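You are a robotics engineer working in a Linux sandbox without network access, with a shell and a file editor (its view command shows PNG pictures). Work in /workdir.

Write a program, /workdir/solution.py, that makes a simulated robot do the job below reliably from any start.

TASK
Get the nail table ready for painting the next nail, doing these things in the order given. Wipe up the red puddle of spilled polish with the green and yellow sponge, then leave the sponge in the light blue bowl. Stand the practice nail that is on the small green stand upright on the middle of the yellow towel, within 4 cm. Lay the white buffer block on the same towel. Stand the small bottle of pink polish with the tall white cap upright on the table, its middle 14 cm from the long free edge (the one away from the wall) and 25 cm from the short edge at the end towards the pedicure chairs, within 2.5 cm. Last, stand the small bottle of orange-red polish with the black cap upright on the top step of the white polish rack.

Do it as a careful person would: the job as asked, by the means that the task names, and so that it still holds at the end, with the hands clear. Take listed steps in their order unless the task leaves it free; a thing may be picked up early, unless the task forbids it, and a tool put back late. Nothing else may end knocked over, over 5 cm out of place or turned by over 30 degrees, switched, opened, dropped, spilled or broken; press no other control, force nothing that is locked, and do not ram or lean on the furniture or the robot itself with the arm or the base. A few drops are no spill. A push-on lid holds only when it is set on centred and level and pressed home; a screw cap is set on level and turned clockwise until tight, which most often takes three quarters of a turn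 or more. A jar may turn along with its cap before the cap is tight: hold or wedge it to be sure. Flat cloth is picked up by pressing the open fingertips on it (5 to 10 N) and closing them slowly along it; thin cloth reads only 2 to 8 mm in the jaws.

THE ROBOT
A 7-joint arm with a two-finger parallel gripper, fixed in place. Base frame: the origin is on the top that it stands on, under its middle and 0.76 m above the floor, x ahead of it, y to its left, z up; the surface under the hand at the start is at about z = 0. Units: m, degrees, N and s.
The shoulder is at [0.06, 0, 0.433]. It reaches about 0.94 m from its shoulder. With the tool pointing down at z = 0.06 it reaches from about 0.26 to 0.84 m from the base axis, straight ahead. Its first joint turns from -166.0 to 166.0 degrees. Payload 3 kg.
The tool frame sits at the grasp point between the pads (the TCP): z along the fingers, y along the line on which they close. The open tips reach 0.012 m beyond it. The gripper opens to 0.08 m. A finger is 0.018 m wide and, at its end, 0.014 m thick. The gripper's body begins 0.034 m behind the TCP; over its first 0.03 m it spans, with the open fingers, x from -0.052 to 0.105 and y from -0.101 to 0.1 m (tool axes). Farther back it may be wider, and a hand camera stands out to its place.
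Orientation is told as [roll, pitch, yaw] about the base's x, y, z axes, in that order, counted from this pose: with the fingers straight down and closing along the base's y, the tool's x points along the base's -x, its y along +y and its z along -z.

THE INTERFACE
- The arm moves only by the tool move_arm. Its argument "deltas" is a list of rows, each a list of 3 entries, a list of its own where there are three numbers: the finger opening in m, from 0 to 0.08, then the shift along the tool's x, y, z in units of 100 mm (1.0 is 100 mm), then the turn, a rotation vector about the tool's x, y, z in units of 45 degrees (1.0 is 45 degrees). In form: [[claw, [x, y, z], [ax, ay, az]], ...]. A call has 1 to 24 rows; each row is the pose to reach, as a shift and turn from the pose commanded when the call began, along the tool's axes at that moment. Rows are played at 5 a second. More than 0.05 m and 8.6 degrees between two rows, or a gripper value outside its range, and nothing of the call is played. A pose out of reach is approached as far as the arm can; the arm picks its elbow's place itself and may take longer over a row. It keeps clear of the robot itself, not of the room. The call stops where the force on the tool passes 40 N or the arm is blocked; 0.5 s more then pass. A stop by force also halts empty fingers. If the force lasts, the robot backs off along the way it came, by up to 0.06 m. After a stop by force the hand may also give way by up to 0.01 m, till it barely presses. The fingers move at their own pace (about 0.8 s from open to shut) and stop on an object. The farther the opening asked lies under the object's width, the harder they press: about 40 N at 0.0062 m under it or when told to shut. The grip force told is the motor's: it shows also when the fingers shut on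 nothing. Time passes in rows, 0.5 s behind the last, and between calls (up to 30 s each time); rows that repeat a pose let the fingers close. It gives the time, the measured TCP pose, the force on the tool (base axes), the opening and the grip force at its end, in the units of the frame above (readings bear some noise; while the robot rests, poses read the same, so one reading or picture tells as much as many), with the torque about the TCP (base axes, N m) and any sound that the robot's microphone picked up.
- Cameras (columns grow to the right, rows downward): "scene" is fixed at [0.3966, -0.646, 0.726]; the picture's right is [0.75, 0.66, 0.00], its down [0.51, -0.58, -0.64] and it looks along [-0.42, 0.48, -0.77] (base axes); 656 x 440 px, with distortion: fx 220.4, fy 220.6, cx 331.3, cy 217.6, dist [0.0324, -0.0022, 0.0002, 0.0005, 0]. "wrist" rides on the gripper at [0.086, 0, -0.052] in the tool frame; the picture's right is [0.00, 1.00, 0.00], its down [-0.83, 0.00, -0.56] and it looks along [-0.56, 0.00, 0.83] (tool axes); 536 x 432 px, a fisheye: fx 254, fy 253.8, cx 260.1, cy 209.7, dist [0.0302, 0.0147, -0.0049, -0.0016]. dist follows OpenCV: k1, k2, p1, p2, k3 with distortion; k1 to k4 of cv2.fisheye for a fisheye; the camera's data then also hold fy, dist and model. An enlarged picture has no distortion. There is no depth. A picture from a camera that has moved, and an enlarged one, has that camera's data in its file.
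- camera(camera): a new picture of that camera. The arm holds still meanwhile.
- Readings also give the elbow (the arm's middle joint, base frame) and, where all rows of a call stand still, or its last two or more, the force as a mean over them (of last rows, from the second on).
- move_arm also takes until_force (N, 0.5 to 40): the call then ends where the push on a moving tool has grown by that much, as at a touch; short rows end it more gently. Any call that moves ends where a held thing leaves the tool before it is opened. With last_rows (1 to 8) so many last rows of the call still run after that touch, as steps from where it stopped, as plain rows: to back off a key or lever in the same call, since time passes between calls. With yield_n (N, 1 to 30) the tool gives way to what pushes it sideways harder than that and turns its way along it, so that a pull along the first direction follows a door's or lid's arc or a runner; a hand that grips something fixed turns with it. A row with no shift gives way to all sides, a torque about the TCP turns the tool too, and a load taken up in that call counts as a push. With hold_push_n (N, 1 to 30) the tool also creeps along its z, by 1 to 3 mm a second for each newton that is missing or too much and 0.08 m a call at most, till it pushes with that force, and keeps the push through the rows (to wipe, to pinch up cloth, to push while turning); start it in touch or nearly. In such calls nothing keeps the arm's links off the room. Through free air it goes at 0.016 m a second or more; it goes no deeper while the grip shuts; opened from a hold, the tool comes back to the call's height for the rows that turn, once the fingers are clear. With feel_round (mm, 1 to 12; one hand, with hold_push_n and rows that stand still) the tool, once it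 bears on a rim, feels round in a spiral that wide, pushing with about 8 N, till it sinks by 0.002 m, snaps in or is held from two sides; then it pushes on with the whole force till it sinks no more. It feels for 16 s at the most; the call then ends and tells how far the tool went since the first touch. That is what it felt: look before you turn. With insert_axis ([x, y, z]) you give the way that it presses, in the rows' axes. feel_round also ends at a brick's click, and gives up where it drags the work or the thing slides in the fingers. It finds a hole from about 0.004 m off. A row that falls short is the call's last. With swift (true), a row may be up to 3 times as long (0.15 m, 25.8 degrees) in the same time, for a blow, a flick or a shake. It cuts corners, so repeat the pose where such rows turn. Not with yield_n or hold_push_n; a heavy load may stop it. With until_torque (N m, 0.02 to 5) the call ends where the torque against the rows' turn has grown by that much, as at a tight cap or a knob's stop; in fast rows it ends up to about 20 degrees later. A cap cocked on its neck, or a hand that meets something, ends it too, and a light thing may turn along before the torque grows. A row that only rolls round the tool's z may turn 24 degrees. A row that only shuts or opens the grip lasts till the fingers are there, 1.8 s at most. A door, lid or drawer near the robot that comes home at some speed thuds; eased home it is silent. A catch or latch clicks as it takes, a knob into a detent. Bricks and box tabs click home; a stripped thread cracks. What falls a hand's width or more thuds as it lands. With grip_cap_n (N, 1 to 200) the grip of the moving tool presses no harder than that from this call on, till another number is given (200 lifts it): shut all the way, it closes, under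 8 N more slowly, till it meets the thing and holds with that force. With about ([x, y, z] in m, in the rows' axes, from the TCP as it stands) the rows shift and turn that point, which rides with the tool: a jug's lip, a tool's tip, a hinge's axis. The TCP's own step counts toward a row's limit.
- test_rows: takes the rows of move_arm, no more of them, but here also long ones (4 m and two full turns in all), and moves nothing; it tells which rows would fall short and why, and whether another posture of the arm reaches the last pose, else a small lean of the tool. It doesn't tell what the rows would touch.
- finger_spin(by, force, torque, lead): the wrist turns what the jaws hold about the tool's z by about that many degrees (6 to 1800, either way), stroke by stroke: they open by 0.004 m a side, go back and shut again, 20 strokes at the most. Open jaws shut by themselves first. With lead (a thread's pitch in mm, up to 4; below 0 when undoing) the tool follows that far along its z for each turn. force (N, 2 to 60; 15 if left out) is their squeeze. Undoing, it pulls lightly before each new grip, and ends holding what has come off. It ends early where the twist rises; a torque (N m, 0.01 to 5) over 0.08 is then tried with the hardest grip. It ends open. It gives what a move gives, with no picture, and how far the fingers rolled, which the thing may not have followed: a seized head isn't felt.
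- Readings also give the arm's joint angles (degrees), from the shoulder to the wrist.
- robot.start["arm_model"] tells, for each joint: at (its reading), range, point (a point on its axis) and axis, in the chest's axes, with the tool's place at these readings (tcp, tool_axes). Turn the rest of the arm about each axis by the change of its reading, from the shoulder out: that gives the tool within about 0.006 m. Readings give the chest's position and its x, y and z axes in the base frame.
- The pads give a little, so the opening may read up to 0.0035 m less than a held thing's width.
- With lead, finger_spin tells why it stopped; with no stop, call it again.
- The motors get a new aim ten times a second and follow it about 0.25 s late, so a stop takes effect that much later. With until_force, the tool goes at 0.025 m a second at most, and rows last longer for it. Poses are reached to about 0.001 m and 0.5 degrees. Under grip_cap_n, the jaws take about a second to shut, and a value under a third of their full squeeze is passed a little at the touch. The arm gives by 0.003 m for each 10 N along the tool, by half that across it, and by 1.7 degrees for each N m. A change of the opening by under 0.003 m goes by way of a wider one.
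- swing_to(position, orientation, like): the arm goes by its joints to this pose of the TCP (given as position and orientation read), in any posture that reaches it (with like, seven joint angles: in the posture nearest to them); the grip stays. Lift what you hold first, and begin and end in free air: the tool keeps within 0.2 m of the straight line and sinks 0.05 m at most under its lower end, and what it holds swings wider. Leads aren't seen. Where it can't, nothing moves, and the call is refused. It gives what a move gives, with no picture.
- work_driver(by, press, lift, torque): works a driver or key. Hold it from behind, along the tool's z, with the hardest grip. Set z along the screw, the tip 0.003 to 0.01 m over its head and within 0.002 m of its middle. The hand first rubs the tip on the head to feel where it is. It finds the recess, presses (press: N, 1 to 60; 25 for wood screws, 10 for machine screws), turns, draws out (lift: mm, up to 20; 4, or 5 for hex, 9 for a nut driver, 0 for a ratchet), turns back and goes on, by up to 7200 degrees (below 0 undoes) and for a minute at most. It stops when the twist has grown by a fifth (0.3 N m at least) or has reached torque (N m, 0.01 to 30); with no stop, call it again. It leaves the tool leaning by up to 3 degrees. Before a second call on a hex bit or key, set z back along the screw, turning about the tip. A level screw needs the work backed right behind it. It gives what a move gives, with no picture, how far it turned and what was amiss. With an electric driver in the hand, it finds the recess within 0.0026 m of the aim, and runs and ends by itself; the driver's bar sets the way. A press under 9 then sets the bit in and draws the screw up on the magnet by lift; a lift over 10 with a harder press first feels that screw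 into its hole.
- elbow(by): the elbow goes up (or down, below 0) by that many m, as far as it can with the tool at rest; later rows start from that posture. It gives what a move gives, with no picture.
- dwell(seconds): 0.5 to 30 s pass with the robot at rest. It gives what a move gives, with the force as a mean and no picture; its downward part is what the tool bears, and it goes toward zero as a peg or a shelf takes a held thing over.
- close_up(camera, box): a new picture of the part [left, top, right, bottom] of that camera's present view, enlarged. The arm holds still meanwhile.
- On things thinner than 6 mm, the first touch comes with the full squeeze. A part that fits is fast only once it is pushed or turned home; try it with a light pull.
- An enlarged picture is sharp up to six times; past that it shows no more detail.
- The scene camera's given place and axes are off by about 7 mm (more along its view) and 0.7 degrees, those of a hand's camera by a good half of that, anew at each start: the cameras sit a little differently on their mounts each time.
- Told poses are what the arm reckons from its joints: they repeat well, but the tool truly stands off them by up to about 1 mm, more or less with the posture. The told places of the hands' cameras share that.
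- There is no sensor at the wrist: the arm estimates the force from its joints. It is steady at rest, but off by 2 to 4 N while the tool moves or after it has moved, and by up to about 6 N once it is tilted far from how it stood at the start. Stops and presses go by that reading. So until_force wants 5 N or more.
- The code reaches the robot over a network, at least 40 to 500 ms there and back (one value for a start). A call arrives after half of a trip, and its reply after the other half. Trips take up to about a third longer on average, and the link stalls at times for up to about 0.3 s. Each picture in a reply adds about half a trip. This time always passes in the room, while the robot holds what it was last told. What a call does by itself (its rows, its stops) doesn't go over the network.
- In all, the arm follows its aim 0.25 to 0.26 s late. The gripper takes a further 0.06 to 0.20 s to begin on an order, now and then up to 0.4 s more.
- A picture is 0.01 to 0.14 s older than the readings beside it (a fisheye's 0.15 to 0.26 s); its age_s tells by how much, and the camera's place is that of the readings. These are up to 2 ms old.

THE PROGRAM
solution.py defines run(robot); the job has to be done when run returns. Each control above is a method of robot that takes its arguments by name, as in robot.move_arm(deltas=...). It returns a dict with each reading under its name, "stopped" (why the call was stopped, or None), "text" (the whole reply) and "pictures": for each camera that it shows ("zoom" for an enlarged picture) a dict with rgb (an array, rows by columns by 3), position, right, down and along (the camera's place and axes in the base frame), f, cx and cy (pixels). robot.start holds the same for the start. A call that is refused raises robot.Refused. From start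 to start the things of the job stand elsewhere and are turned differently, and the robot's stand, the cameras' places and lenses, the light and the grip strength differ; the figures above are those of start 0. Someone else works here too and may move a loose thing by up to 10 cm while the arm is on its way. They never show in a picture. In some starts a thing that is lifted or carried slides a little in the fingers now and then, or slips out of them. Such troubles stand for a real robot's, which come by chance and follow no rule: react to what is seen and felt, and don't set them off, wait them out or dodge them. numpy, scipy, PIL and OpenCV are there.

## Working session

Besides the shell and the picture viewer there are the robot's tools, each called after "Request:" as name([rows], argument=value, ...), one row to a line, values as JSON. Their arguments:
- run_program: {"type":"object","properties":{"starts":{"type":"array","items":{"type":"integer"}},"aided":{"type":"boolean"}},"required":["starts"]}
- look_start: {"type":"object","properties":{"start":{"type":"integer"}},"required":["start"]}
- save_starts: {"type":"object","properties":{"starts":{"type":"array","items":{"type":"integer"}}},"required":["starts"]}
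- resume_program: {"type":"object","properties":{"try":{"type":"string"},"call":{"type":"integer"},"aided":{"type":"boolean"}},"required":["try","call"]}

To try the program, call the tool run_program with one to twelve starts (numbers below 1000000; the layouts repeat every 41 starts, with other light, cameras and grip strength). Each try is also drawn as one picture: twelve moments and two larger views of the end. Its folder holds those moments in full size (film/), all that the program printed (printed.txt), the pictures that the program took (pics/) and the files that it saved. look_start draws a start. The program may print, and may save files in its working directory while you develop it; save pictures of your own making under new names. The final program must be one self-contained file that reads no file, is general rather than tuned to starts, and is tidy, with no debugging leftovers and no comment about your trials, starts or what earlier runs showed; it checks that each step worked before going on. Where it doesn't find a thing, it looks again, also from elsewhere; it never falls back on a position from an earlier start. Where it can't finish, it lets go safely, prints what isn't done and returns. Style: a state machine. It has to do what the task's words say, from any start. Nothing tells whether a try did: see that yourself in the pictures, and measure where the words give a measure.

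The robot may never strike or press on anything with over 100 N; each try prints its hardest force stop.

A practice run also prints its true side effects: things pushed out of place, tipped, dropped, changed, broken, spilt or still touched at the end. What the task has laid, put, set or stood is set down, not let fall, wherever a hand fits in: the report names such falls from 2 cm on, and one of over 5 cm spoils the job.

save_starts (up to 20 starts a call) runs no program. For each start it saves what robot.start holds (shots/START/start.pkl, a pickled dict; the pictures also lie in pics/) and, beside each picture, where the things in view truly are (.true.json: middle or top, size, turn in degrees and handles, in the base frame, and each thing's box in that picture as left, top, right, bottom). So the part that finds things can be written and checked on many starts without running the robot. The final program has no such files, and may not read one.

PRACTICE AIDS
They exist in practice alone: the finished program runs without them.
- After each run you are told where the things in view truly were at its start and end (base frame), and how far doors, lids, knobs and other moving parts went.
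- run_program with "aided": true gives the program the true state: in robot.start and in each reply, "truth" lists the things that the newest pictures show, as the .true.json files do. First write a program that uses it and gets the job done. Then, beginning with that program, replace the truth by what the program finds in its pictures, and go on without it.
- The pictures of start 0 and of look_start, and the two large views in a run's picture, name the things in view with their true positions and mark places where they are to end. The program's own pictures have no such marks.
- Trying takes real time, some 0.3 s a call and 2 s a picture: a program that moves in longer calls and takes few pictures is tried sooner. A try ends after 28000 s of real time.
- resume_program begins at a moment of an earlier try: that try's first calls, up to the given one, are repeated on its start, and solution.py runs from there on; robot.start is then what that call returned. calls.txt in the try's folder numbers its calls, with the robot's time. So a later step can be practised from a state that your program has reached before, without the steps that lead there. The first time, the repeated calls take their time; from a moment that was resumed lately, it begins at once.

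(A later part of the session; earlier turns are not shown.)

Request:
run_program(starts=[176,198,194,196,159,161,162,163,181,150,158,184], aided=true)

```text
start 176: the program ran to its end; ended at 289 s after 167 calls; force stops 0; side effects: none; picture: runs/027_start176/film.png
truly, at the start (base frame, m): sponge middle [0.376, 0.018, 0.016]; soak bowl middle [0.287, -0.21, 0.028], turned 10.0 degrees; practice nail on the green stand middle [0.297, 0.313, 0.013], turned -74.0 degrees; yellow hand towel middle [0.287, 0.782, 0.003], its own corners [[0.133, 0.632, 0.003], [0.415, 0.627, 0.003], [0.431, 0.914, 0.003], [0.148, 0.92, 0.003]], 100% lying open; white buffer block middle [0.039, 0.584, 0.013], turned 148.0 degrees; pink polish middle [0.2, 0.3, 0.025], turned -90.0 degrees; nail table top [0.255, 0.225, 0.0], turned 0.0 degrees; coral polish middle [0.26, 0.23, 0.025], turned -70.0 degrees; top step of the polish rack top [0.585, 0.113, 0.061], turned -1.0 degrees; nail lamp key middle [0.36, 0.5, 0.099], slid to -0.0 (shut 0.0, open 0.002); pink polish brush cap middle [0.2, 0.3, 0.042], turned -90.0 degrees; nail lamp middle [0.4, 0.5, 0.049], turned 0.0 degrees; coral polish brush cap middle [0.26, 0.23, 0.042], turned -70.0 degrees; practice nail on the gold stand middle [0.185, 0.14, 0.013], turned 0.0 degrees
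truly, at the end (base frame, m): sponge middle [0.288, -0.211, 0.038]; soak bowl middle [0.287, -0.21, 0.028], turned 10.0 degrees; practice nail on the green stand middle [0.292, 0.789, 0.018], turned 125.0 degrees; yellow hand towel middle [0.288, 0.782, 0.003], its own corners [[0.134, 0.633, 0.003], [0.415, 0.627, 0.003], [0.431, 0.914, 0.003], [0.148, 0.92, 0.003]], 100% lying open; white buffer block middle [0.217, 0.721, 0.018], turned 86.0 degrees; pink polish middle [0.023, 0.702, 0.025], turned -60.0 degrees; nail table top [0.255, 0.225, 0.0], turned 0.0 degrees; coral polish middle [0.588, 0.224, 0.087], turned 84.0 degrees; top step of the polish rack top [0.585, 0.113, 0.061], turned -1.0 degrees; sanitiser spray trigger middle [0.404, -0.291, 0.18], turned to -0.0 degrees (shut 0.0, open 20.0); sanitiser spray middle [0.435, -0.29, 0.112], turned 1.0 degrees; spa disinfectant cap middle [0.565, -0.27, 0.174], turned -90.0 degrees; pumice stone middle [0.23, -0.4, 0.016], turned 20.0 degrees; practice nail on the blue stand middle [0.4, -0.18, 0.013], turned 0.0 degrees; teaspoon middle [0.41, -0.43, 0.007], turned 10.0 degrees; salt tub lid middle [0.556, -0.4, 0.081], turned -90.0 degrees
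truly, parts that move: nail lamp key slides from 0 (shut) to 2 (open) mm: -0 at the start, -0 to -0 on the way, -0 at the end; sanitiser spray trigger turns from 0 (shut) to 20 (open) degrees: -0 at the start, -0 to -0 on the way, -0 at the end; massage lotion pump slides from 0 (shut) to 13 (open) mm: -0 at the start, -0 to -0 on the way, -0 at the end; dial turns from 0 (shut) to 355 (open) degrees: 0 at the start, 0 to 0 on the way, 0 at the end
REACH: the buffer block is not seen under the hand
The table is ready.

start 198: the program ran to its end; ended at 311 s after 159 calls; force stops 0; side effects: none; picture: runs/027_start198/film.png
truly, at the start (base frame, m): sponge middle [0.331, 0.009, 0.016]; soak bowl middle [0.288, -0.227, 0.028], turned 87.0 degrees; practice nail on the green stand middle [0.425, 0.316, 0.013], turned -135.0 degrees; yellow hand towel middle [0.287, 0.782, 0.003], its own corners [[0.133, 0.632, 0.003], [0.415, 0.627, 0.003], [0.431, 0.914, 0.003], [0.148, 0.92, 0.003]], 100% lying open; white buffer block middle [0.184, 0.475, 0.013], turned -167.0 degrees; pink polish middle [0.2, 0.3, 0.025], turned -90.0 degrees; nail table top [0.255, 0.225, 0.0], turned 0.0 degrees; coral polish middle [0.26, 0.23, 0.025], turned -70.0 degrees; top step of the polish rack top [0.585, 0.14, 0.061], turned 0.0 degrees; nail lamp key middle [0.36, 0.5, 0.099], slid to -0.0 (shut 0.0, open 0.002); pink polish brush cap middle [0.2, 0.3, 0.042], turned -90.0 degrees; nail lamp middle [0.4, 0.5, 0.049], turned 0.0 degrees; coral polish brush cap middle [0.26, 0.23, 0.042], turned -70.0 degrees; black polish brush cap middle [0.523, 0.27, 0.054], turned -88.0 degrees; black polish middle [0.523, 0.27, 0.037], turned -88.0 degrees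; white polish brush cap middle [0.523, 0.205, 0.054], turned -84.0 degrees
truly, at the end (base frame, m): sponge middle [0.28, -0.223, 0.043]; soak bowl middle [0.288, -0.227, 0.028], turned 87.0 degrees; practice nail on the green stand middle [0.294, 0.788, 0.018], turned 27.0 degrees; yellow hand towel middle [0.287, 0.782, 0.003], its own corners [[0.134, 0.632, 0.003], [0.415, 0.627, 0.003], [0.431, 0.914, 0.003], [0.148, 0.92, 0.003]], 100% lying open; white buffer block middle [0.214, 0.725, 0.018], turned 176.0 degrees; pink polish middle [0.023, 0.702, 0.025], turned -58.0 degrees; nail table top [0.255, 0.225, 0.0], turned 0.0 degrees; coral polish middle [0.587, 0.249, 0.087], turned 89.0 degrees; top step of the polish rack top [0.585, 0.14, 0.061], turned 0.0 degrees; sanitiser spray trigger middle [0.405, -0.29, 0.18], turned to -0.0 degrees (shut 0.0, open 20.0); sanitiser spray middle [0.435, -0.29, 0.112], turned 0.0 degrees; pumice stone middle [0.23, -0.4, 0.016], turned 20.0 degrees; spa disinfectant cap middle [0.565, -0.27, 0.174], turned -90.0 degrees; practice nail on the blue stand middle [0.4, -0.18, 0.013], turned 0.0 degrees; teaspoon middle [0.41, -0.43, 0.007], turned 10.0 degrees; salt tub lid middle [0.556, -0.4, 0.081], turned -90.0 degrees
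truly, parts that move: nail lamp key slides from 0 (shut) to 2 (open) mm: -0 at the start, -0 to -0 on the way, -0 at the end; sanitiser spray trigger turns from 0 (shut) to 20 (open) degrees: -0 at the start, -0 to -0 on the way, -0 at the end; massage lotion pump slides from 0 (shut) to 13 (open) mm: -0 at the start, -0 to -0 on the way, -0 at the end; dial turns from 0 (shut) to 355 (open) degrees: 0 at the start, 0 to 0 on the way, 0 at the end
The table is ready.

start 194: the program ran to its end; ended at 302 s after 172 calls; force stops 0; side effects: none; picture: runs/027_start194/film.png
truly, at the start (base frame, m): sponge middle [0.407, 0.015, 0.016]; soak bowl middle [0.282, -0.25, 0.028], turned -81.0 degrees; practice nail on the green stand middle [0.32, 0.255, 0.013], turned 81.0 degrees; yellow hand towel middle [0.287, 0.782, 0.003], its own corners [[0.133, 0.632, 0.003], [0.415, 0.627, 0.003], [0.431, 0.914, 0.003], [0.148, 0.92, 0.003]], 100% lying open; white buffer block middle [0.08, 0.306, 0.013], turned 44.0 degrees; pink polish middle [0.2, 0.3, 0.025], turned -90.0 degrees; nail table top [0.255, 0.225, 0.0], turned 0.0 degrees; coral polish middle [0.26, 0.23, 0.025], turned -70.0 degrees; top step of the polish rack top [0.585, 0.14, 0.061], turned 0.0 degrees; pink polish brush cap middle [0.2, 0.3, 0.042], turned -90.0 degrees; nail lamp key middle [0.36, 0.5, 0.099], slid to -0.0 (shut 0.0, open 0.002); coral polish brush cap middle [0.26, 0.23, 0.042], turned -70.0 degrees; nail lamp middle [0.4, 0.5, 0.049], turned 0.0 degrees
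truly, at the end (base frame, m): sponge middle [0.282, -0.251, 0.036]; soak bowl middle [0.282, -0.25, 0.028], turned -81.0 degrees; practice nail on the green stand middle [0.291, 0.786, 0.018], turned -20.0 degrees; yellow hand towel middle [0.288, 0.782, 0.003], its own corners [[0.134, 0.632, 0.003], [0.415, 0.627, 0.003], [0.431, 0.914, 0.003], [0.149, 0.919, 0.003]], 100% lying open; white buffer block middle [0.286, 0.716, 0.018], turned -35.0 degrees; pink polish middle [0.021, 0.7, 0.025], turned -66.0 degrees; nail table top [0.255, 0.225, 0.0], turned 0.0 degrees; coral polish middle [0.587, 0.246, 0.087], turned 93.0 degrees; top step of the polish rack top [0.585, 0.14, 0.061], turned 0.0 degrees; sanitiser spray trigger middle [0.408, -0.292, 0.18], turned to -0.0 degrees (shut 0.0, open 20.0); sanitiser spray middle [0.438, -0.291, 0.112], turned 1.0 degrees; pumice stone middle [0.23, -0.4, 0.016], turned 20.0 degrees; spa disinfectant cap middle [0.565, -0.27, 0.174], turned -90.0 degrees; teaspoon middle [0.41, -0.43, 0.007], turned 10.0 degrees; black emery board middle [0.05, -0.3, 0.002], turned 0.0 degrees; practice nail on the blue stand middle [0.4, -0.18, 0.013], turned 0.0 degrees
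truly, parts that move: nail lamp key slides from 0 (shut) to 2 (open) mm: -0 at the start, -0 to -0 on the way, -0 at the end; sanitiser spray trigger turns from 0 (shut) to 20 (open) degrees: -0 at the start, -0 to -0 on the way, -0 at the end; massage lotion pump slides from 0 (shut) to 13 (open) mm: -0 at the start, -0 to -0 on the way, -0 at the end; dial turns from 0 (shut) to 355 (open) degrees: 0 at the start, 0 to 0 on the way, 0 at the end
The table is ready.

start 196: the program ran to its end; ended at 295 s after 162 calls; force stops 0; side effects: none; picture: runs/027_start196/film.png
truly, at the start (base frame, m): sponge middle [0.254, -0.225, 0.016]; soak bowl middle [0.035, -0.377, 0.028], turned -46.0 degrees; practice nail on the green stand middle [0.516, -0.121, 0.013], turned -139.0 degrees; yellow hand towel middle [0.756, 0.35, 0.003], its own corners [[0.541, 0.353, 0.003], [0.737, 0.15, 0.003], [0.951, 0.342, 0.003], [0.755, 0.546, 0.003]], 100% lying open; white buffer block middle [0.227, 0.161, 0.013], turned -52.0 degrees; pink polish middle [0.354, 0.071, 0.025], turned -135.0 degrees; nail table top [0.339, -0.021, 0.0], turned -45.0 degrees; coral polish middle [0.346, -0.021, 0.025], turned -115.0 degrees; top step of the polish rack top [0.513, -0.314, 0.061], turned -45.0 degrees; taupe polish brush cap middle [0.542, -0.288, 0.104], turned -140.0 degrees; teal polish brush cap middle [0.504, -0.326, 0.104], turned -139.0 degrees; white polish brush cap middle [0.515, -0.225, 0.054], turned -129.0 degrees; mint polish brush cap middle [0.469, -0.271, 0.054], turned -146.0 degrees; black polish brush cap middle [0.561, -0.179, 0.054], turned -133.0 degrees; yellow polish brush cap middle [0.465, -0.365, 0.104], turned -125.0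 degrees; taupe polish middle [0.542, -0.288, 0.087], turned -140.0 degrees
truly, at the end (base frame, m): sponge middle [0.035, -0.376, 0.036]; soak bowl middle [0.035, -0.377, 0.028], turned -46.0 degrees; practice nail on the green stand middle [0.762, 0.352, 0.018], turned -90.0 degrees; yellow hand towel middle [0.756, 0.351, 0.003], its own corners [[0.542, 0.353, 0.003], [0.737, 0.151, 0.003], [0.95, 0.342, 0.004], [0.755, 0.546, 0.003]], 100% lying open; white buffer block middle [0.664, 0.362, 0.018], turned -49.0 degrees; pink polish middle [0.512, 0.482, 0.025], turned -100.0 degrees; nail table top [0.339, -0.021, 0.0], turned -45.0 degrees; coral polish middle [0.59, -0.24, 0.087], turned 54.0 degrees; top step of the polish rack top [0.513, -0.314, 0.061], turned -45.0 degrees; sanitiser spray trigger middle [0.081, -0.491, 0.18], turned to -0.0 degrees (shut 0.0, open 20.0); sanitiser spray middle [0.103, -0.513, 0.112], turned -45.0 degrees; pumice stone middle [-0.12, -0.446, 0.016], turned -25.0 degrees; spa disinfectant cap middle [0.209, -0.59, 0.174], turned -135.0 degrees; nail brush middle [-0.106, -0.177, 0.017], turned -45.0 degrees; practice nail on the blue stand middle [0.156, -0.41, 0.013], turned -45.0 degrees; black emery board middle [-0.177, -0.248, 0.002], turned -45.0 degrees
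truly, parts that move: nail lamp key slides from 0 (shut) to 2 (open) mm: -0 at the start, -0 to -0 on the way, -0 at the end; sanitiser spray trigger turns from 0 (shut) to 20 (open) degrees: -0 at the start, -0 to -0 on the way, -0 at the end; massage lotion pump slides from 0 (shut) to 13 (open) mm: -0 at the start, -0 to -0 on the way, -0 at the end; dial turns from 0 (shut) to 355 (open) degrees: 0 at the start, 0 to 0 on the way, 0 at the end
The table is ready.

start 159: the program ran to its end; ended at 274 s after 161 calls; force stops 0; side effects: none; picture: runs/027_start159/film.png
truly, at the start (base frame, m): sponge middle [0.287, 0.086, 0.016]; soak bowl middle [0.24, -0.16, 0.028], turned 0.0 degrees; practice nail on the green stand middle [0.43, 0.297, 0.013], turned -35.0 degrees; yellow hand towel middle [0.287, 0.832, 0.003], its own corners [[0.133, 0.682, 0.003], [0.415, 0.677, 0.003], [0.431, 0.964, 0.003], [0.148, 0.97, 0.003]], 100% lying open; white buffer block middle [0.083, 0.466, 0.013], turned 14.0 degrees; pink polish middle [0.2, 0.35, 0.025], turned -90.0 degrees; nail table top [0.255, 0.275, 0.0], turned 0.0 degrees; coral polish middle [0.26, 0.28, 0.025], turned -70.0 degrees; top step of the polish rack top [0.585, 0.19, 0.061], turned 0.0 degrees; coral polish brush cap middle [0.26, 0.28, 0.042], turned -70.0 degrees; black polish brush cap middle [0.523, 0.32, 0.054], turned -88.0 degrees; pink polish brush cap middle [0.2, 0.35, 0.042], turned -90.0 degrees; white polish brush cap middle [0.523, 0.255, 0.054], turned -84.0 degrees; nail lamp key middle [0.36, 0.55, 0.099], slid to -0.0 (shut 0.0, open 0.002); taupe polish brush cap middle [0.587, 0.23, 0.104], turned -95.0 degrees; mint polish brush cap middle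 [0.523, 0.19, 0.054], turned -101.0 degrees
truly, at the end (base frame, m): sponge middle [0.239, -0.16, 0.037]; soak bowl middle [0.24, -0.16, 0.028], turned 0.0 degrees; practice nail on the green stand middle [0.281, 0.818, 0.018], turned 62.0 degrees; yellow hand towel middle [0.287, 0.832, 0.003], its own corners [[0.133, 0.683, 0.003], [0.415, 0.677, 0.003], [0.431, 0.964, 0.003], [0.148, 0.97, 0.003]], 100% lying open; white buffer block middle [0.218, 0.775, 0.018], turned -93.0 degrees; pink polish middle [0.027, 0.755, 0.025], turned -65.0 degrees; nail table top [0.255, 0.275, 0.0], turned 0.0 degrees; coral polish middle [0.585, 0.298, 0.087], turned 93.0 degrees; top step of the polish rack top [0.585, 0.19, 0.061], turned 0.0 degrees; sanitiser spray trigger middle [0.404, -0.24, 0.18], turned to -0.0 degrees (shut 0.0, open 20.0); sanitiser spray middle [0.435, -0.24, 0.112], turned 0.0 degrees; spa disinfectant cap middle [0.565, -0.22, 0.174], turned -90.0 degrees; pumice stone middle [0.23, -0.35, 0.016], turned 20.0 degrees; salt tub lid middle [0.556, -0.35, 0.081], turned -90.0 degrees; teaspoon middle [0.41, -0.38, 0.007], turned 10.0 degrees; practice nail on the blue stand middle [0.4, -0.13, 0.013], turned 0.0 degrees
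truly, parts that move: nail lamp key slides from 0 (shut) to 2 (open) mm: -0 at the start, -0 to -0 on the way, -0 at the end; sanitiser spray trigger turns from 0 (shut) to 20 (open) degrees: -0 at the start, -0 to -0 on the way, -0 at the end; massage lotion pump slides from 0 (shut) to 13 (open) mm: -0 at the start, -0 to -0 on the way, -0 at the end; dial turns from 0 (shut) to 355 (open) degrees: 0 at the start, 0 to 0 on the way, 0 at the end
The table is ready.

start 161: the program ran to its end; ended at 281 s after 166 calls; force stops 0; side effects: none; picture: runs/027_start161/film.png
truly, at the start (base frame, m): sponge middle [0.297, 0.033, 0.016]; soak bowl middle [0.272, -0.243, 0.028], turned -105.0 degrees; practice nail on the green stand middle [0.393, 0.265, 0.013], turned -26.0 degrees; yellow hand towel middle [0.287, 0.782, 0.003], its own corners [[0.133, 0.632, 0.003], [0.415, 0.627, 0.003], [0.431, 0.914, 0.003], [0.148, 0.92, 0.003]], 100% lying open; white buffer block middle [0.247, 0.399, 0.013], turned 53.0 degrees; pink polish middle [0.2, 0.3, 0.025], turned -90.0 degrees; nail table top [0.255, 0.225, 0.0], turned 0.0 degrees; coral polish middle [0.26, 0.23, 0.025], turned -70.0 degrees; top step of the polish rack top [0.585, 0.14, 0.061], turned 0.0 degrees; yellow polish brush cap middle [0.587, 0.07, 0.104], turned -80.0 degrees; teal polish brush cap middle [0.587, 0.125, 0.104], turned -94.0 degrees; lilac polish brush cap middle [0.587, 0.015, 0.104], turned -100.0 degrees; navy polish brush cap middle [0.523, 0.075, 0.054], turned -82.0 degrees; taupe polish brush cap middle [0.587, 0.18, 0.104], turned -95.0 degrees; plum polish brush cap middle [0.523, 0.01, 0.054], turned -90.0 degrees; mint polish brush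 cap middle [0.523, 0.14, 0.054], turned -101.0 degrees
truly, at the end (base frame, m): sponge middle [0.273, -0.243, 0.036]; soak bowl middle [0.272, -0.243, 0.028], turned -105.0 degrees; practice nail on the green stand middle [0.294, 0.791, 0.018], turned -110.0 degrees; yellow hand towel middle [0.287, 0.782, 0.003], its own corners [[0.134, 0.632, 0.003], [0.415, 0.627, 0.003], [0.431, 0.914, 0.003], [0.148, 0.92, 0.003]], 100% lying open; white buffer block middle [0.292, 0.716, 0.018], turned 146.0 degrees; pink polish middle [0.022, 0.702, 0.025], turned -61.0 degrees; nail table top [0.255, 0.225, 0.0], turned 0.0 degrees; coral polish middle [0.588, 0.248, 0.087], turned 90.0 degrees; top step of the polish rack top [0.585, 0.14, 0.061], turned 0.0 degrees; sanitiser spray trigger middle [0.404, -0.29, 0.18], turned to -0.0 degrees (shut 0.0, open 20.0); sanitiser spray middle [0.435, -0.29, 0.112], turned 0.0 degrees; pumice stone middle [0.23, -0.4, 0.016], turned 20.0 degrees; spa disinfectant cap middle [0.565, -0.27, 0.174], turned -90.0 degrees; black emery board middle [0.05, -0.3, 0.002], turned 0.0 degrees; teaspoon middle [0.41, -0.43, 0.007], turned 10.0 degrees; practice nail on the blue stand middle [0.4, -0.18, 0.013], turned 0.0 degrees
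truly, parts that move: sanitiser spray trigger turns from 0 (shut) to 20 (open) degrees: -0 at the start, -0 to -0 on the way, -0 at the end; nail lamp key slides from 0 (shut) to 2 (open) mm: -0 at the start, -0 to -0 on the way, -0 at the end; dial turns from 0 (shut) to 355 (open) degrees: 0 at the start, 0 to 0 on the way, 0 at the end; massage lotion pump slides from 0 (shut) to 13 (open) mm: -0 at the start, -0 to -0 on the way, -0 at the end
The table is ready.

start 162: the program ran to its end; ended at 278 s after 160 calls; force stops 0; side effects: none; picture: runs/027_start162/film.png
truly, at the start (base frame, m): sponge middle [0.345, -0.028, 0.016]; soak bowl middle [0.183, -0.248, 0.028], turned 178.0 degrees; practice nail on the green stand middle [0.303, 0.279, 0.013], turned -96.0 degrees; yellow hand towel middle [0.287, 0.732, 0.003], its own corners [[0.133, 0.582, 0.003], [0.415, 0.577, 0.003], [0.431, 0.864, 0.003], [0.148, 0.87, 0.003]], 100% lying open; white buffer block middle [0.142, 0.432, 0.013], turned -119.0 degrees; pink polish middle [0.2, 0.25, 0.025], turned -90.0 degrees; nail table top [0.255, 0.175, 0.0], turned 0.0 degrees; coral polish middle [0.26, 0.18, 0.025], turned -70.0 degrees; top step of the polish rack top [0.585, 0.09, 0.061], turned 0.0 degrees; nail lamp key middle [0.36, 0.45, 0.099], slid to -0.0 (shut 0.0, open 0.002); nail lamp middle [0.4, 0.45, 0.049], turned 0.0 degrees; black polish brush cap middle [0.523, 0.22, 0.054], turned -88.0 degrees; coral polish brush cap middle [0.26, 0.18, 0.042], turned -70.0 degrees; pink polish brush cap middle [0.2, 0.25, 0.042], turned -90.0 degrees; black polish middle [0.523, 0.22, 0.037], turned -88.0 degrees; white polish brush cap middle [0.523, 0.155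, 0.054], turned -84.0 degrees
truly, at the end (base frame, m): sponge middle [0.183, -0.248, 0.036]; soak bowl middle [0.183, -0.248, 0.028], turned 178.0 degrees; practice nail on the green stand middle [0.29, 0.738, 0.018], turned 38.0 degrees; yellow hand towel middle [0.288, 0.732, 0.003], its own corners [[0.134, 0.582, 0.003], [0.415, 0.577, 0.003], [0.431, 0.864, 0.003], [0.148, 0.87, 0.003]], 100% lying open; white buffer block middle [0.216, 0.672, 0.018], turned -93.0 degrees; pink polish middle [0.021, 0.647, 0.025], turned -142.0 degrees; nail table top [0.255, 0.175, 0.0], turned 0.0 degrees; coral polish middle [0.585, 0.194, 0.087], turned 94.0 degrees; top step of the polish rack top [0.585, 0.09, 0.061], turned 0.0 degrees; sanitiser spray trigger middle [0.404, -0.34, 0.18], turned to -0.0 degrees (shut 0.0, open 20.0); pumice stone middle [0.23, -0.45, 0.016], turned 20.0 degrees; black emery board middle [0.05, -0.35, 0.002], turned 0.0 degrees; nail brush middle [0.05, -0.25, 0.017], turned 0.0 degrees; sanitiser spray middle [0.435, -0.34, 0.112], turned 0.0 degrees; practice nail on the blue stand middle [0.4, -0.23, 0.013], turned 0.0 degrees; cotton swab middle [0.325, -0.153, 0.003], turned 8.0 degrees
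truly, parts that move: nail lamp key slides from 0 (shut) to 2 (open) mm: -0 at the start, -0 to -0 on the way, -0 at the end; sanitiser spray trigger turns from 0 (shut) to 20 (open) degrees: -0 at the start, -0 to -0 on the way, -0 at the end; massage lotion pump slides from 0 (shut) to 13 (open) mm: -0 at the start, -0 to -0 on the way, -0 at the end; dial turns from 0 (shut) to 355 (open) degrees: 0 at the start, 0 to 0 on the way, 0 at the end
The table is ready.

start 163: the program ran to its end; ended at 307 s after 161 calls; force stops 0; side effects: none; picture: runs/027_start163/film.png
truly, at the start (base frame, m): sponge middle [0.25, -0.151, 0.016]; soak bowl middle [0.023, -0.275, 0.028], turned -65.0 degrees; practice nail on the green stand middle [0.487, -0.052, 0.013], turned 24.0 degrees; yellow hand towel middle [0.756, 0.421, 0.003], its own corners [[0.541, 0.424, 0.003], [0.737, 0.221, 0.003], [0.951, 0.413, 0.003], [0.755, 0.617, 0.003]], 100% lying open; white buffer block middle [0.321, 0.359, 0.013], turned -54.0 degrees; pink polish middle [0.353, 0.142, 0.025], turned -135.0 degrees; nail table top [0.339, 0.05, 0.0], turned -45.0 degrees; coral polish middle [0.346, 0.05, 0.025], turned -115.0 degrees; top step of the polish rack top [0.529, -0.229, 0.061], turned -38.0 degrees; teal polish brush cap middle [0.521, -0.242, 0.104], turned -132.0 degrees; yellow polish brush cap middle [0.487, -0.285, 0.104], turned -118.0 degrees; taupe polish brush cap middle [0.555, -0.199, 0.104], turned -133.0 degrees; lilac polish brush cap middle [0.453, -0.329, 0.104], turned -138.0 degrees; navy polish brush cap middle [0.44, -0.242, 0.054], turned -120.0 degrees; mint polish brush cap middle [0.48, -0.191, 0.054], turned -139.0 degrees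; teal polish middle [0.521, -0.242, 0.087], turned -132.0 degrees
truly, at the end (base frame, m): sponge middle [0.023, -0.278, 0.036]; soak bowl middle [0.023, -0.277, 0.028], turned -64.0 degrees; practice nail on the green stand middle [0.759, 0.42, 0.018], turned 108.0 degrees; yellow hand towel middle [0.756, 0.421, 0.003], its own corners [[0.541, 0.424, 0.003], [0.736, 0.221, 0.003], [0.951, 0.413, 0.003], [0.755, 0.617, 0.003]], 100% lying open; white buffer block middle [0.661, 0.429, 0.018], turned -46.0 degrees; pink polish middle [0.508, 0.55, 0.025], turned -115.0 degrees; nail table top [0.339, 0.05, 0.0], turned -45.0 degrees; coral polish middle [0.596, -0.146, 0.087], turned 37.0 degrees; top step of the polish rack top [0.529, -0.229, 0.061], turned -38.0 degrees; sanitiser spray trigger middle [0.081, -0.42, 0.18], turned to -0.0 degrees (shut 0.0, open 20.0); sanitiser spray middle [0.103, -0.442, 0.112], turned -45.0 degrees; pumice stone middle [-0.12, -0.375, 0.016], turned -25.0 degrees; spa disinfectant cap middle [0.209, -0.519, 0.174], turned -135.0 degrees; teaspoon middle [-0.014, -0.523, 0.007], turned -35.0 degrees; salt tub lid middle [0.11, -0.605, 0.081], turned -135.0 degrees; practice nail on the blue stand middle [0.156, -0.339, 0.013], turned -45.0 degrees
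truly, parts that move: sanitiser spray trigger turns from 0 (shut) to 20 (open) degrees: -0 at the start, -0 to -0 on the way, -0 at the end; nail lamp key slides from 0 (shut) to 2 (open) mm: -0 at the start, -0 to -0 on the way, -0 at the end; dial turns from 0 (shut) to 355 (open) degrees: 0 at the start, 0 to 0 on the way, 0 at the end; massage lotion pump slides from 0 (shut) to 13 (open) mm: -0 at the start, -0 to -0 on the way, -0 at the end
The table is ready.

start 181: the program ran to its end; ended at 320 s after 173 calls; force stops 0; side effects: none; picture: runs/027_start181/film.png
truly, at the start (base frame, m): sponge middle [0.412, 0.067, 0.016]; soak bowl middle [0.26, -0.192, 0.028], turned 15.0 degrees; practice nail on the green stand middle [0.291, 0.38, 0.013], turned -16.0 degrees; yellow hand towel middle [0.287, 0.832, 0.003], its own corners [[0.133, 0.682, 0.003], [0.415, 0.677, 0.003], [0.431, 0.964, 0.003], [0.148, 0.97, 0.003]], 100% lying open; white buffer block middle [0.02, 0.506, 0.013], turned -72.0 degrees; pink polish middle [0.2, 0.35, 0.025], turned -90.0 degrees; nail table top [0.255, 0.275, 0.0], turned 0.0 degrees; coral polish middle [0.26, 0.28, 0.025], turned -70.0 degrees; top step of the polish rack top [0.585, 0.19, 0.061], turned 0.0 degrees; coral polish brush cap middle [0.26, 0.28, 0.042], turned -70.0 degrees; pink polish brush cap middle [0.2, 0.35, 0.042], turned -90.0 degrees; nail lamp key middle [0.36, 0.55, 0.099], slid to -0.0 (shut 0.0, open 0.002); black polish brush cap middle [0.523, 0.32, 0.054], turned -88.0 degrees; white polish brush cap middle [0.523, 0.255, 0.054], turned -84.0 degrees; practice nail on the gold stand middle [0.185, 0.19, 0.013], turned 0.0 degrees; mint polish brush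 cap middle [0.523, 0.19, 0.054], turned -101.0 degrees
truly, at the end (base frame, m): sponge middle [0.261, -0.192, 0.036]; soak bowl middle [0.26, -0.192, 0.028], turned 15.0 degrees; practice nail on the green stand middle [0.283, 0.813, 0.018], turned -135.0 degrees; yellow hand towel middle [0.287, 0.832, 0.003], its own corners [[0.133, 0.682, 0.003], [0.415, 0.677, 0.003], [0.431, 0.964, 0.003], [0.148, 0.97, 0.003]], 100% lying open; white buffer block middle [0.217, 0.777, 0.018], turned 56.0 degrees; nail table top [0.255, 0.275, 0.0], turned 0.0 degrees; coral polish middle [0.587, 0.297, 0.087], turned 91.0 degrees; top step of the polish rack top [0.585, 0.19, 0.061], turned 0.0 degrees; sanitiser spray trigger middle [0.404, -0.237, 0.18], turned to -0.0 degrees (shut 0.0, open 20.0); sanitiser spray middle [0.435, -0.239, 0.112], turned -3.0 degrees; pumice stone middle [0.23, -0.35, 0.016], turned 20.0 degrees; spa disinfectant cap middle [0.565, -0.22, 0.174], turned -90.0 degrees; teaspoon middle [0.41, -0.38, 0.007], turned 10.0 degrees; salt tub lid middle [0.556, -0.35, 0.081], turned -90.0 degrees; practice nail on the blue stand middle [0.4, -0.13, 0.013], turned 0.0 degrees; spa disinfectant middle [0.565, -0.22, 0.089], turned -90.0 degrees
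truly, parts that move: nail lamp key slides from 0 (shut) to 2 (open) mm: -0 at the start, -0 to -0 on the way, -0 at the end; sanitiser spray trigger turns from 0 (shut) to 20 (open) degrees: -0 at the start, -0 to -0 on the way, -0 at the end; massage lotion pump slides from 0 (shut) to 13 (open) mm: -0 at the start, -0 to -0 on the way, -0 at the end; dial turns from 0 (shut) to 355 (open) degrees: 0 at the start, 0 to 0 on the way, 0 at the end
The table is ready.

start 150: the program ran to its end; ended at 323 s after 177 calls; force stops 0; side effects: none; picture: runs/027_start150/film.png
truly, at the start (base frame, m): sponge middle [0.433, 0.025, 0.016]; soak bowl middle [0.249, -0.249, 0.028], turned 68.0 degrees; practice nail on the green stand middle [0.412, 0.342, 0.013], turned -24.0 degrees; yellow hand towel middle [0.287, 0.782, 0.003], its own corners [[0.133, 0.632, 0.003], [0.415, 0.627, 0.003], [0.431, 0.914, 0.003], [0.148, 0.92, 0.003]], 100% lying open; white buffer block middle [0.18, 0.4, 0.013], turned -64.0 degrees; pink polish middle [0.2, 0.3, 0.025], turned -90.0 degrees; nail table top [0.255, 0.225, 0.0], turned 0.0 degrees; coral polish middle [0.26, 0.23, 0.025], turned -70.0 degrees; top step of the polish rack top [0.585, 0.14, 0.061], turned 0.0 degrees; nail lamp key middle [0.36, 0.5, 0.099], slid to -0.0 (shut 0.0, open 0.002); nail lamp middle [0.4, 0.5, 0.049], turned 0.0 degrees; pink polish brush cap middle [0.2, 0.3, 0.042], turned -90.0 degrees; coral polish brush cap middle [0.26, 0.23, 0.042], turned -70.0 degrees; black polish brush cap middle [0.523, 0.27, 0.054], turned -88.0 degrees; white polish brush cap middle [0.523, 0.205, 0.054], turned -84.0 degrees; black polish middle [0.523, 0.27, 0.037],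 turned -88.0 degrees
truly, at the end (base frame, m): sponge middle [0.249, -0.248, 0.036]; soak bowl middle [0.249, -0.249, 0.028], turned 68.0 degrees; practice nail on the green stand middle [0.289, 0.795, 0.018], turned -113.0 degrees; yellow hand towel middle [0.287, 0.782, 0.003], its own corners [[0.133, 0.633, 0.003], [0.415, 0.627, 0.003], [0.431, 0.914, 0.003], [0.148, 0.92, 0.003]], 100% lying open; white buffer block middle [0.222, 0.799, 0.018], turned 53.0 degrees; nail table top [0.255, 0.225, 0.0], turned 0.0 degrees; coral polish middle [0.587, 0.25, 0.087], turned 86.0 degrees; top step of the polish rack top [0.585, 0.14, 0.061], turned 0.0 degrees; sanitiser spray trigger middle [0.404, -0.29, 0.18], turned to -0.0 degrees (shut 0.0, open 20.0); pumice stone middle [0.23, -0.4, 0.016], turned 20.0 degrees; sanitiser spray middle [0.435, -0.29, 0.112], turned 0.0 degrees; black emery board middle [0.05, -0.3, 0.002], turned 0.0 degrees; nail brush middle [0.05, -0.2, 0.017], turned 0.0 degrees; spa disinfectant cap middle [0.565, -0.27, 0.174], turned -90.0 degrees; teaspoon middle [0.41, -0.43, 0.007], turned 10.0 degrees; practice nail on the blue stand middle [0.4, -0.18, 0.013], turned 0.0 degrees
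truly, parts that move: nail lamp key slides from 0 (shut) to 2 (open) mm: -0 at the start, -0 to -0 on the way, -0 at the end; sanitiser spray trigger turns from 0 (shut) to 20 (open) degrees: -0 at the start, -0 to -0 on the way, -0 at the end; massage lotion pump slides from 0 (shut) to 13 (open) mm: -0 at the start, -0 to -0 on the way, -0 at the end; dial turns from 0 (shut) to 355 (open) degrees: 0 at the start, 0 to 0 on the way, 0 at the end
The table is ready.

start 158: the program ran to its end; ended at 301 s after 170 calls; force stops 0; side effects: none; picture: runs/027_start158/film.png
truly, at the start (base frame, m): sponge middle [0.096, -0.352, 0.016]; soak bowl middle [0.108, -0.496, 0.028], turned -89.0 degrees; practice nail on the green stand middle [0.342, -0.064, 0.013], turned -79.0 degrees; yellow hand towel middle [0.287, 0.382, 0.003], its own corners [[0.133, 0.232, 0.003], [0.415, 0.227, 0.003], [0.431, 0.514, 0.003], [0.148, 0.52, 0.003]], 100% lying open; white buffer block middle [0.411, -0.077, 0.013], turned -104.0 degrees; pink polish middle [0.2, -0.1, 0.025], turned -90.0 degrees; nail table top [0.255, -0.175, 0.0], turned 0.0 degrees; coral polish middle [0.26, -0.17, 0.025], turned -70.0 degrees; top step of the polish rack top [0.58, -0.229, 0.061], turned 0.0 degrees; nail lamp key middle [0.36, 0.1, 0.099], slid to -0.0 (shut 0.0, open 0.002); black polish brush cap middle [0.519, -0.099, 0.054], turned -88.0 degrees; nail lamp middle [0.4, 0.1, 0.049], turned 0.0 degrees; black polish middle [0.519, -0.099, 0.037], turned -88.0 degrees; white polish brush cap middle [0.518, -0.164, 0.054], turned -84.0 degrees; taupe polish brush cap middle [0.582, -0.189, 0.104], turned -95.0 degrees; nail lamp plug middle [0.624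, 0.27, 0.2], turned -90.0 degrees
truly, at the end (base frame, m): sponge middle [0.109, -0.496, 0.036]; soak bowl middle [0.108, -0.496, 0.028], turned -89.0 degrees; practice nail on the green stand middle [0.29, 0.385, 0.018], turned 41.0 degrees; yellow hand towel middle [0.287, 0.382, 0.003], its own corners [[0.133, 0.232, 0.003], [0.415, 0.227, 0.003], [0.431, 0.514, 0.003], [0.148, 0.52, 0.003]], 100% lying open; white buffer block middle [0.222, 0.461, 0.018], turned -4.0 degrees; nail table top [0.255, -0.175, 0.0], turned 0.0 degrees; coral polish middle [0.583, -0.121, 0.087], turned 119.0 degrees; top step of the polish rack top [0.58, -0.229, 0.061], turned 0.0 degrees; practice nail on the grey stand middle [0.197, -0.335, 0.013], turned 0.0 degrees; practice nail on the black stand middle [0.209, -0.41, 0.013], turned 0.0 degrees; practice nail on the gold stand middle [0.185, -0.26, 0.013], turned 0.0 degrees; nail brush middle [0.05, -0.6, 0.017], turned 0.0 degrees; cotton swab middle [0.325, -0.46, 0.003], turned 0.0 degrees; cotton swab middle [0.325, -0.482, 0.003], turned 4.0 degrees; cotton swab middle [0.325, -0.503, 0.003], turned 8.0 degrees; remover dish middle [0.42, -0.49, 0.017], turned 0.0 degrees
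truly, parts that move: nail lamp key slides from 0 (shut) to 2 (open) mm: -0 at the start, -0 to -0 on the way, -0 at the end; sanitiser spray trigger turns from 0 (shut) to 20 (open) degrees: -0 at the start, -0 to -0 on the way, -0 at the end; massage lotion pump slides from 0 (shut) to 13 (open) mm: -0 at the start, -0 to -0 on the way, -0 at the end; dial turns from 0 (shut) to 355 (open) degrees: 0 at the start, 0 to 0 on the way, 0 at the end
The table is ready.

start 184: the program ran to its end; ended at 297 s after 158 calls; force stops 0; side effects: none; picture: runs/027_start184/film.png
truly, at the start (base frame, m): sponge middle [0.24, -0.131, 0.016]; soak bowl middle [-0.001, -0.285, 0.028], turned -111.0 degrees; practice nail on the green stand middle [0.46, 0.098, 0.013], turned -45.0 degrees; yellow hand towel middle [0.756, 0.421, 0.003], its own corners [[0.541, 0.424, 0.003], [0.737, 0.221, 0.003], [0.951, 0.413, 0.003], [0.755, 0.617, 0.003]], 100% lying open; white buffer block middle [0.577, 0.277, 0.013], turned 50.0 degrees; pink polish middle [0.353, 0.142, 0.025], turned -135.0 degrees; nail table top [0.339, 0.05, 0.0], turned -45.0 degrees; coral polish middle [0.346, 0.05, 0.025], turned -115.0 degrees; top step of the polish rack top [0.502, -0.225, 0.061], turned -48.0 degrees; coral polish brush cap middle [0.346, 0.05, 0.042], turned -115.0 degrees; black polish brush cap middle [0.556, -0.092, 0.054], turned -135.0 degrees; nail lamp key middle [0.608, 0.17, 0.099], slid to -0.0 (shut 0.0, open 0.002); pink polish brush cap middle [0.353, 0.142, 0.042], turned -135.0 degrees; white polish brush cap middle [0.508, -0.135, 0.054], turned -131.0 degrees; taupe polish brush cap middle [0.533, -0.2, 0.104], turned -143.0 degrees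; black polish middle [0.556, -0.092, 0.037], turned -135.0 degrees
truly, at the end (base frame, m): sponge middle [0.001, -0.286, 0.036]; soak bowl middle [-0.001, -0.285, 0.028], turned -111.0 degrees; practice nail on the green stand middle [0.764, 0.423, 0.018], turned 21.0 degrees; yellow hand towel middle [0.756, 0.421, 0.003], its own corners [[0.541, 0.424, 0.003], [0.737, 0.221, 0.003], [0.951, 0.413, 0.003], [0.755, 0.617, 0.003]], 100% lying open; white buffer block middle [0.714, 0.372, 0.018], turned 130.0 degrees; pink polish middle [0.511, 0.551, 0.025], turned -108.0 degrees; nail table top [0.339, 0.05, 0.0], turned -45.0 degrees; coral polish middle [0.581, -0.152, 0.087], turned -33.0 degrees; top step of the polish rack top [0.502, -0.225, 0.061], turned -48.0 degrees; sanitiser spray trigger middle [0.081, -0.42, 0.18], turned to -0.0 degrees (shut 0.0, open 20.0); pumice stone middle [-0.12, -0.375, 0.016], turned -25.0 degrees; sanitiser spray middle [0.103, -0.442, 0.112], turned -45.0 degrees; black emery board middle [-0.177, -0.177, 0.002], turned -45.0 degrees; spa disinfectant cap middle [0.209, -0.519, 0.174], turned -135.0 degrees; teaspoon middle [-0.014, -0.523, 0.007], turned -35.0 degrees; nail brush middle [-0.106, -0.106, 0.017], turned -45.0 degrees
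truly, parts that move: nail lamp key slides from 0 (shut) to 2 (open) mm: -0 at the start, -0 to -0 on the way, -0 at the end; sanitiser spray trigger turns from 0 (shut) to 20 (open) degrees: -0 at the start, -0 to -0 on the way, -0 at the end; massage lotion pump slides from 0 (shut) to 13 (open) mm: -0 at the start, -0 to -0 on the way, -0 at the end; dial turns from 0 (shut) to 355 (open) degrees: 0 at the start, 0 to 0 on the way, 0 at the end
The table is ready.
```

```bash
cd /workdir; python dev/moved.py 027; cat dev/moved.py dev/lg dev/sl; grep -n 'truth:' runs/027_start*/log.txt | cut -c1-200 | head -40
```

```text
027_start176 sanitiser spray [-1 -3  1  0] calls 50-51; sanitiser spray trigger [-1 -5  0  0] calls 50-51; sanitiser spray [ 1  3 -1  1] calls 51-52; sanitiser spray trigger [1 4 0 0] calls 51-52
027_start181 sanitiser spray [ 1  2  1 -1] calls 51-52; sanitiser spray trigger [2 3 1 0] calls 51-52; sanitiser spray trigger [-2  0 -1  0] calls 52-53
027_start194 sanitiser spray [ 3 -1  0  1] calls 52-53; sanitiser spray trigger [ 4 -2  0  0] calls 52-53
027_start198 sanitiser spray [ 0 -3  1  0] calls 50-51; sanitiser spray trigger [ 0 -4  1  0] calls 50-51; sanitiser spray [-1 -2  0  0] calls 51-52; sanitiser spray trigger [-1 -4  0  0] calls 51-52; sanitiser spray [1 9 0 0] calls 52-53
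"""first sighting of any small move of a bystander, per try"""
import sys,pickle,glob,numpy as np
JOB={'sponge','practice nail on the green stand','white buffer block','pink polish','coral polish','pink polish brush cap','coral polish brush cap','yellow hand towel'}
for folder in sorted(glob.glob(f'runs/{sys.argv[1]}_start*')):
    try: f=open(folder+'/rec.pkl','rb')
    except Exception: continue
    T={};n=-1;out=[]
    while True:
        try: name,kw,d=pickle.load(f)
        except Exception: break
        n+=1
        for t in d.get('truth',[]) if isinstance(d,dict) else []:
            c=np.r_[t.get('centre') or t.get('top'),(t.get('yaw') or 0)/1000]; o=T.get(t['name'])
            if t['name'] in JOB or 'swab' in t['name'] or 'cord' in t['name']: continue
            if o is not None and 0.0015<abs(c-o[0]).max()<.3: out.append(f"{t['name']} {(1000*(c-o[0])).round().astype(int)} calls {o[1]}-{n}")
            T[t['name']]=(c,n)
    if out: print(folder[5:],'; '.join(out[:5]))
#!/bin/bash
# lg folder pattern nlines [nth]
grep -m${4:-1} -A$3 "$2" /workdir/runs/$1/log.txt | tail -n $(($3+1)) | sed 's/move_//; s/ cpu=.*//; s/  */ /g; s/; the commanded.*//; s/stopped in row/STOP/; s/the force on the tool changed.*//' | cut -c1-170
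#!/bin/bash
# sl folder from_call to_call : short log
awk -v a=$2 -v b=$3 '{ if ($1 ~ /^[0-9]+$/) n=$1; if (n>=a && n<=b) print }' /workdir/runs/$1/log.txt | grep -v ' camera$\|^  path' | sed 's/move_//; s/ cpu=.*//; s/  */ /g; s/; the commanded.*//; s/stopped in row/STOP/; s/the force on the tool changed.*//; s/q=\[[^]]*\]//; s/ t=[0-9]*//' | cut -c1-175
runs/027_start159/log.txt:189:      truth: pink polish [0.021 0.753 0.025] -> [0.027 0.755 0.025] tilt 0
runs/027_start176/log.txt:137:      truth: white buffer block [0.039 0.584 0.013] -> [-0.043  0.566  0.013] tilt 0
runs/027_start194/log.txt:111:      truth: practice nail on the green stand [0.32  0.255 0.013] -> [0.358 0.245 0.013] tilt 0
runs/027_start194/log.txt:113:      truth: practice nail on the green stand [0.358 0.245 0.013] -> [0.404 0.232 0.013] tilt 0
runs/027_start198/log.txt:93:      truth: sanitiser spray [ 0.434 -0.295  0.113] -> [ 0.435 -0.286  0.113] tilt 2
runs/027_start198/log.txt:94:      truth: sanitiser spray trigger [ 0.403 -0.298  0.181] -> [ 0.405 -0.284  0.181] tilt None
runs/027_start198/log.txt:96:      truth: sponge [ 0.293 -0.234  0.044] -> [ 0.291 -0.231  0.039] tilt None
runs/027_start198/log.txt:97:      truth: sanitiser spray trigger [ 0.405 -0.284  0.181] -> [ 0.405 -0.29   0.18 ] tilt None
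runs/027_start198/log.txt:99:      truth: sponge [ 0.291 -0.231  0.039] -> [ 0.28  -0.223  0.043] tilt None
```

```bash
cd /workdir; for s in 194 181; do echo == $s; awk '/^CHECK_WIPE/{f=1} /^REACH \[practice/{f=0} f' runs/027_start$s/log.txt | cut -c1-210; done
```

```text
== 194
CHECK_WIPE [sponge] cpu=10
  chosen p=[0.434 0.139 0.188] az=20 r=0.40 tw=20 tilt=0 clear [0.08]
  path n=1 top=0.19 cost=3.4
   45 swing 0 t=88 p=[0.4348 0.1387 0.1877] F=[0.6 0.1 0.4] gap=0.0347 q=[ 24   7  -4 156   1  18  19]  
   46 camera
CARRY [sponge] cpu=11
  chosen p=[ 0.275 -0.257  0.046] az=-50 r=0.33 tw=90 tilt=10 clear [0.004]
  path n=4 top=0.28 cost=10.6
   47 swing 0 t=90 p=[0.4348 0.1389 0.2805] F=[ 1.  -0.8 -0.7] gap=0.0347 q=[ 19 -10   1 155   0  35  20]  
   48 swing 0 t=92 p=[ 0.4138 -0.0984  0.2796] F=[ 1.3 -0.1  0.3] gap=0.0347 q=[-17 -14   0 159   7  38  48]  
   49 swing 0 t=94 p=[ 0.2687 -0.2614  0.2798] F=[ 1.6 -1.  -0.1] gap=0.0347 q=[-54 -21   0 166  17  37  73]  
   50 swing 0 t=96 p=[ 0.2693 -0.261   0.1252] F=[ 1.3 -1.9  1.1] gap=0.0347 q=[-59  16  13 160  54   8  40]  
   51 camera
SET_DOWN [sponge] cpu=11
   52 move_ 3 t=98 p=[ 0.2729 -0.2587  0.0761] F=[1.7 0.5 1.1] gap=0.0347 q=[-68  29  23 152  70  -1  23]  
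   53 move_ 12 t=101 p=[ 0.2742 -0.2568  0.0377] F=[0.3 0.1 4.2] gap=0.0347 q=[-82  44  35 147  73 -14  13] {'until_force': 5} stopped in row 12: the arm was blocked; the commanded pose is now the measured one
      inhand [ 7. -0.  9.  0.]
   54 move_ 1 t=102 p=[ 0.2743 -0.257   0.0439] F=[ 0.4 -0.2  3.2] gap=0.0347 q=[-80  41  33 147  74 -12  13]  
   55 move_ 2 t=103 p=[ 0.2743 -0.257   0.0439] F=[ 0.7 -0.1  1.6] gap=0.0717 q=[-80  41  33 147  74 -12  13]  
   56 move_ 5 t=105 p=[ 0.2688 -0.261   0.1229] F=[-0.2 -0.2 -0.2] gap=0.0717 q=[-57  16  11 159  58   8  37]  
CHECK_PLACE [sponge] cpu=11
   57 camera
  find sponge n=1 score=0.95 [ 0.282 -0.252  0.021] yaw=-142 up=1.00 err [ 0.1 -0.5] 
== 181
CHECK_WIPE [sponge] cpu=11
  chosen p=[0.434 0.19  0.188] az=27 r=0.42 tw=27 tilt=0 clear [0.08]
  path n=1 top=0.19 cost=3.4
   44 swing 0 t=87 p=[0.4338 0.1903 0.1878] F=[0.1 0.2 0.1] gap=0.0352 q=[ 27   9   0 152   0  19  27]  
   45 camera
CARRY [sponge] cpu=12
  chosen p=[ 0.255 -0.2    0.046] az=-46 r=0.28 tw=82 tilt=10 clear [0.004]
  path n=4 top=0.34 cost=14.6
   46 swing 0 t=90 p=[0.4337 0.1902 0.3405] F=[ 0.6  0.2 -0.4] gap=0.0350 q=[ 26 -14   1 149   0  45  27]  
   47 swing 0 t=92 p=[ 0.4046 -0.0614  0.3403] F=[ 0.9  1.  -0.8] gap=0.0350 q=[-12 -26   0 159   5  50  49]  
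   48 swing 0 t=94 p=[ 0.2508 -0.2055  0.3395] F=[ 1.5  0.4 -0.3] gap=0.0350 q=[-52 -42   0 170  12  55  69]  
   49 swing 0 t=97 p=[ 0.2512 -0.2057  0.1253] F=[ 1.1 -0.6  0.6] gap=0.0350 q=[-50  13  12 165  71   8  18]  
   50 camera
SET_DOWN [sponge] cpu=12
   51 move_ 3 t=99 p=[ 0.2532 -0.2026  0.0765] F=[ 0.5 -0.1 -1. ] gap=0.0350 q=[-53  27  15 154  97   3  -9]  
   52 move_ 12 t=102 p=[ 0.2555 -0.1998  0.0368] F=[-1.   0.4  3.7] gap=0.0350 q=[-45  36   7 147 115   6 -26] {'until_force': 5} stopped in row 12: the force on the tool changed by as much as was asked; the co
      inhand [ 8. -0.  8.  0.]
   53 move_ 1 t=103 p=[ 0.2552 -0.1999  0.043 ] F=[0.7 0.6 1.2] gap=0.0350 q=[-46  35   8 148 114   6 -25]  
      inhand [ 8. -0. 12.  0.]
   54 move_ 2 t=105 p=[ 0.2552 -0.2001  0.0429] F=[ 0.  -0.3 -1.2] gap=0.0720 q=[-46  35   8 148 113   6 -25]  
   55 move_ 5 t=107 p=[ 0.2508 -0.2052  0.1221] F=[-0.3 -0.4 -0.9] gap=0.0720 q=[-51  14  13 164  73   7  17]  
CHECK_PLACE [sponge] cpu=12
   56 camera
  find sponge n=1 score=0.93 [ 0.263 -0.193  0.021] yaw=-129 up=1.00 err [ 1.9 -1.3] 
```

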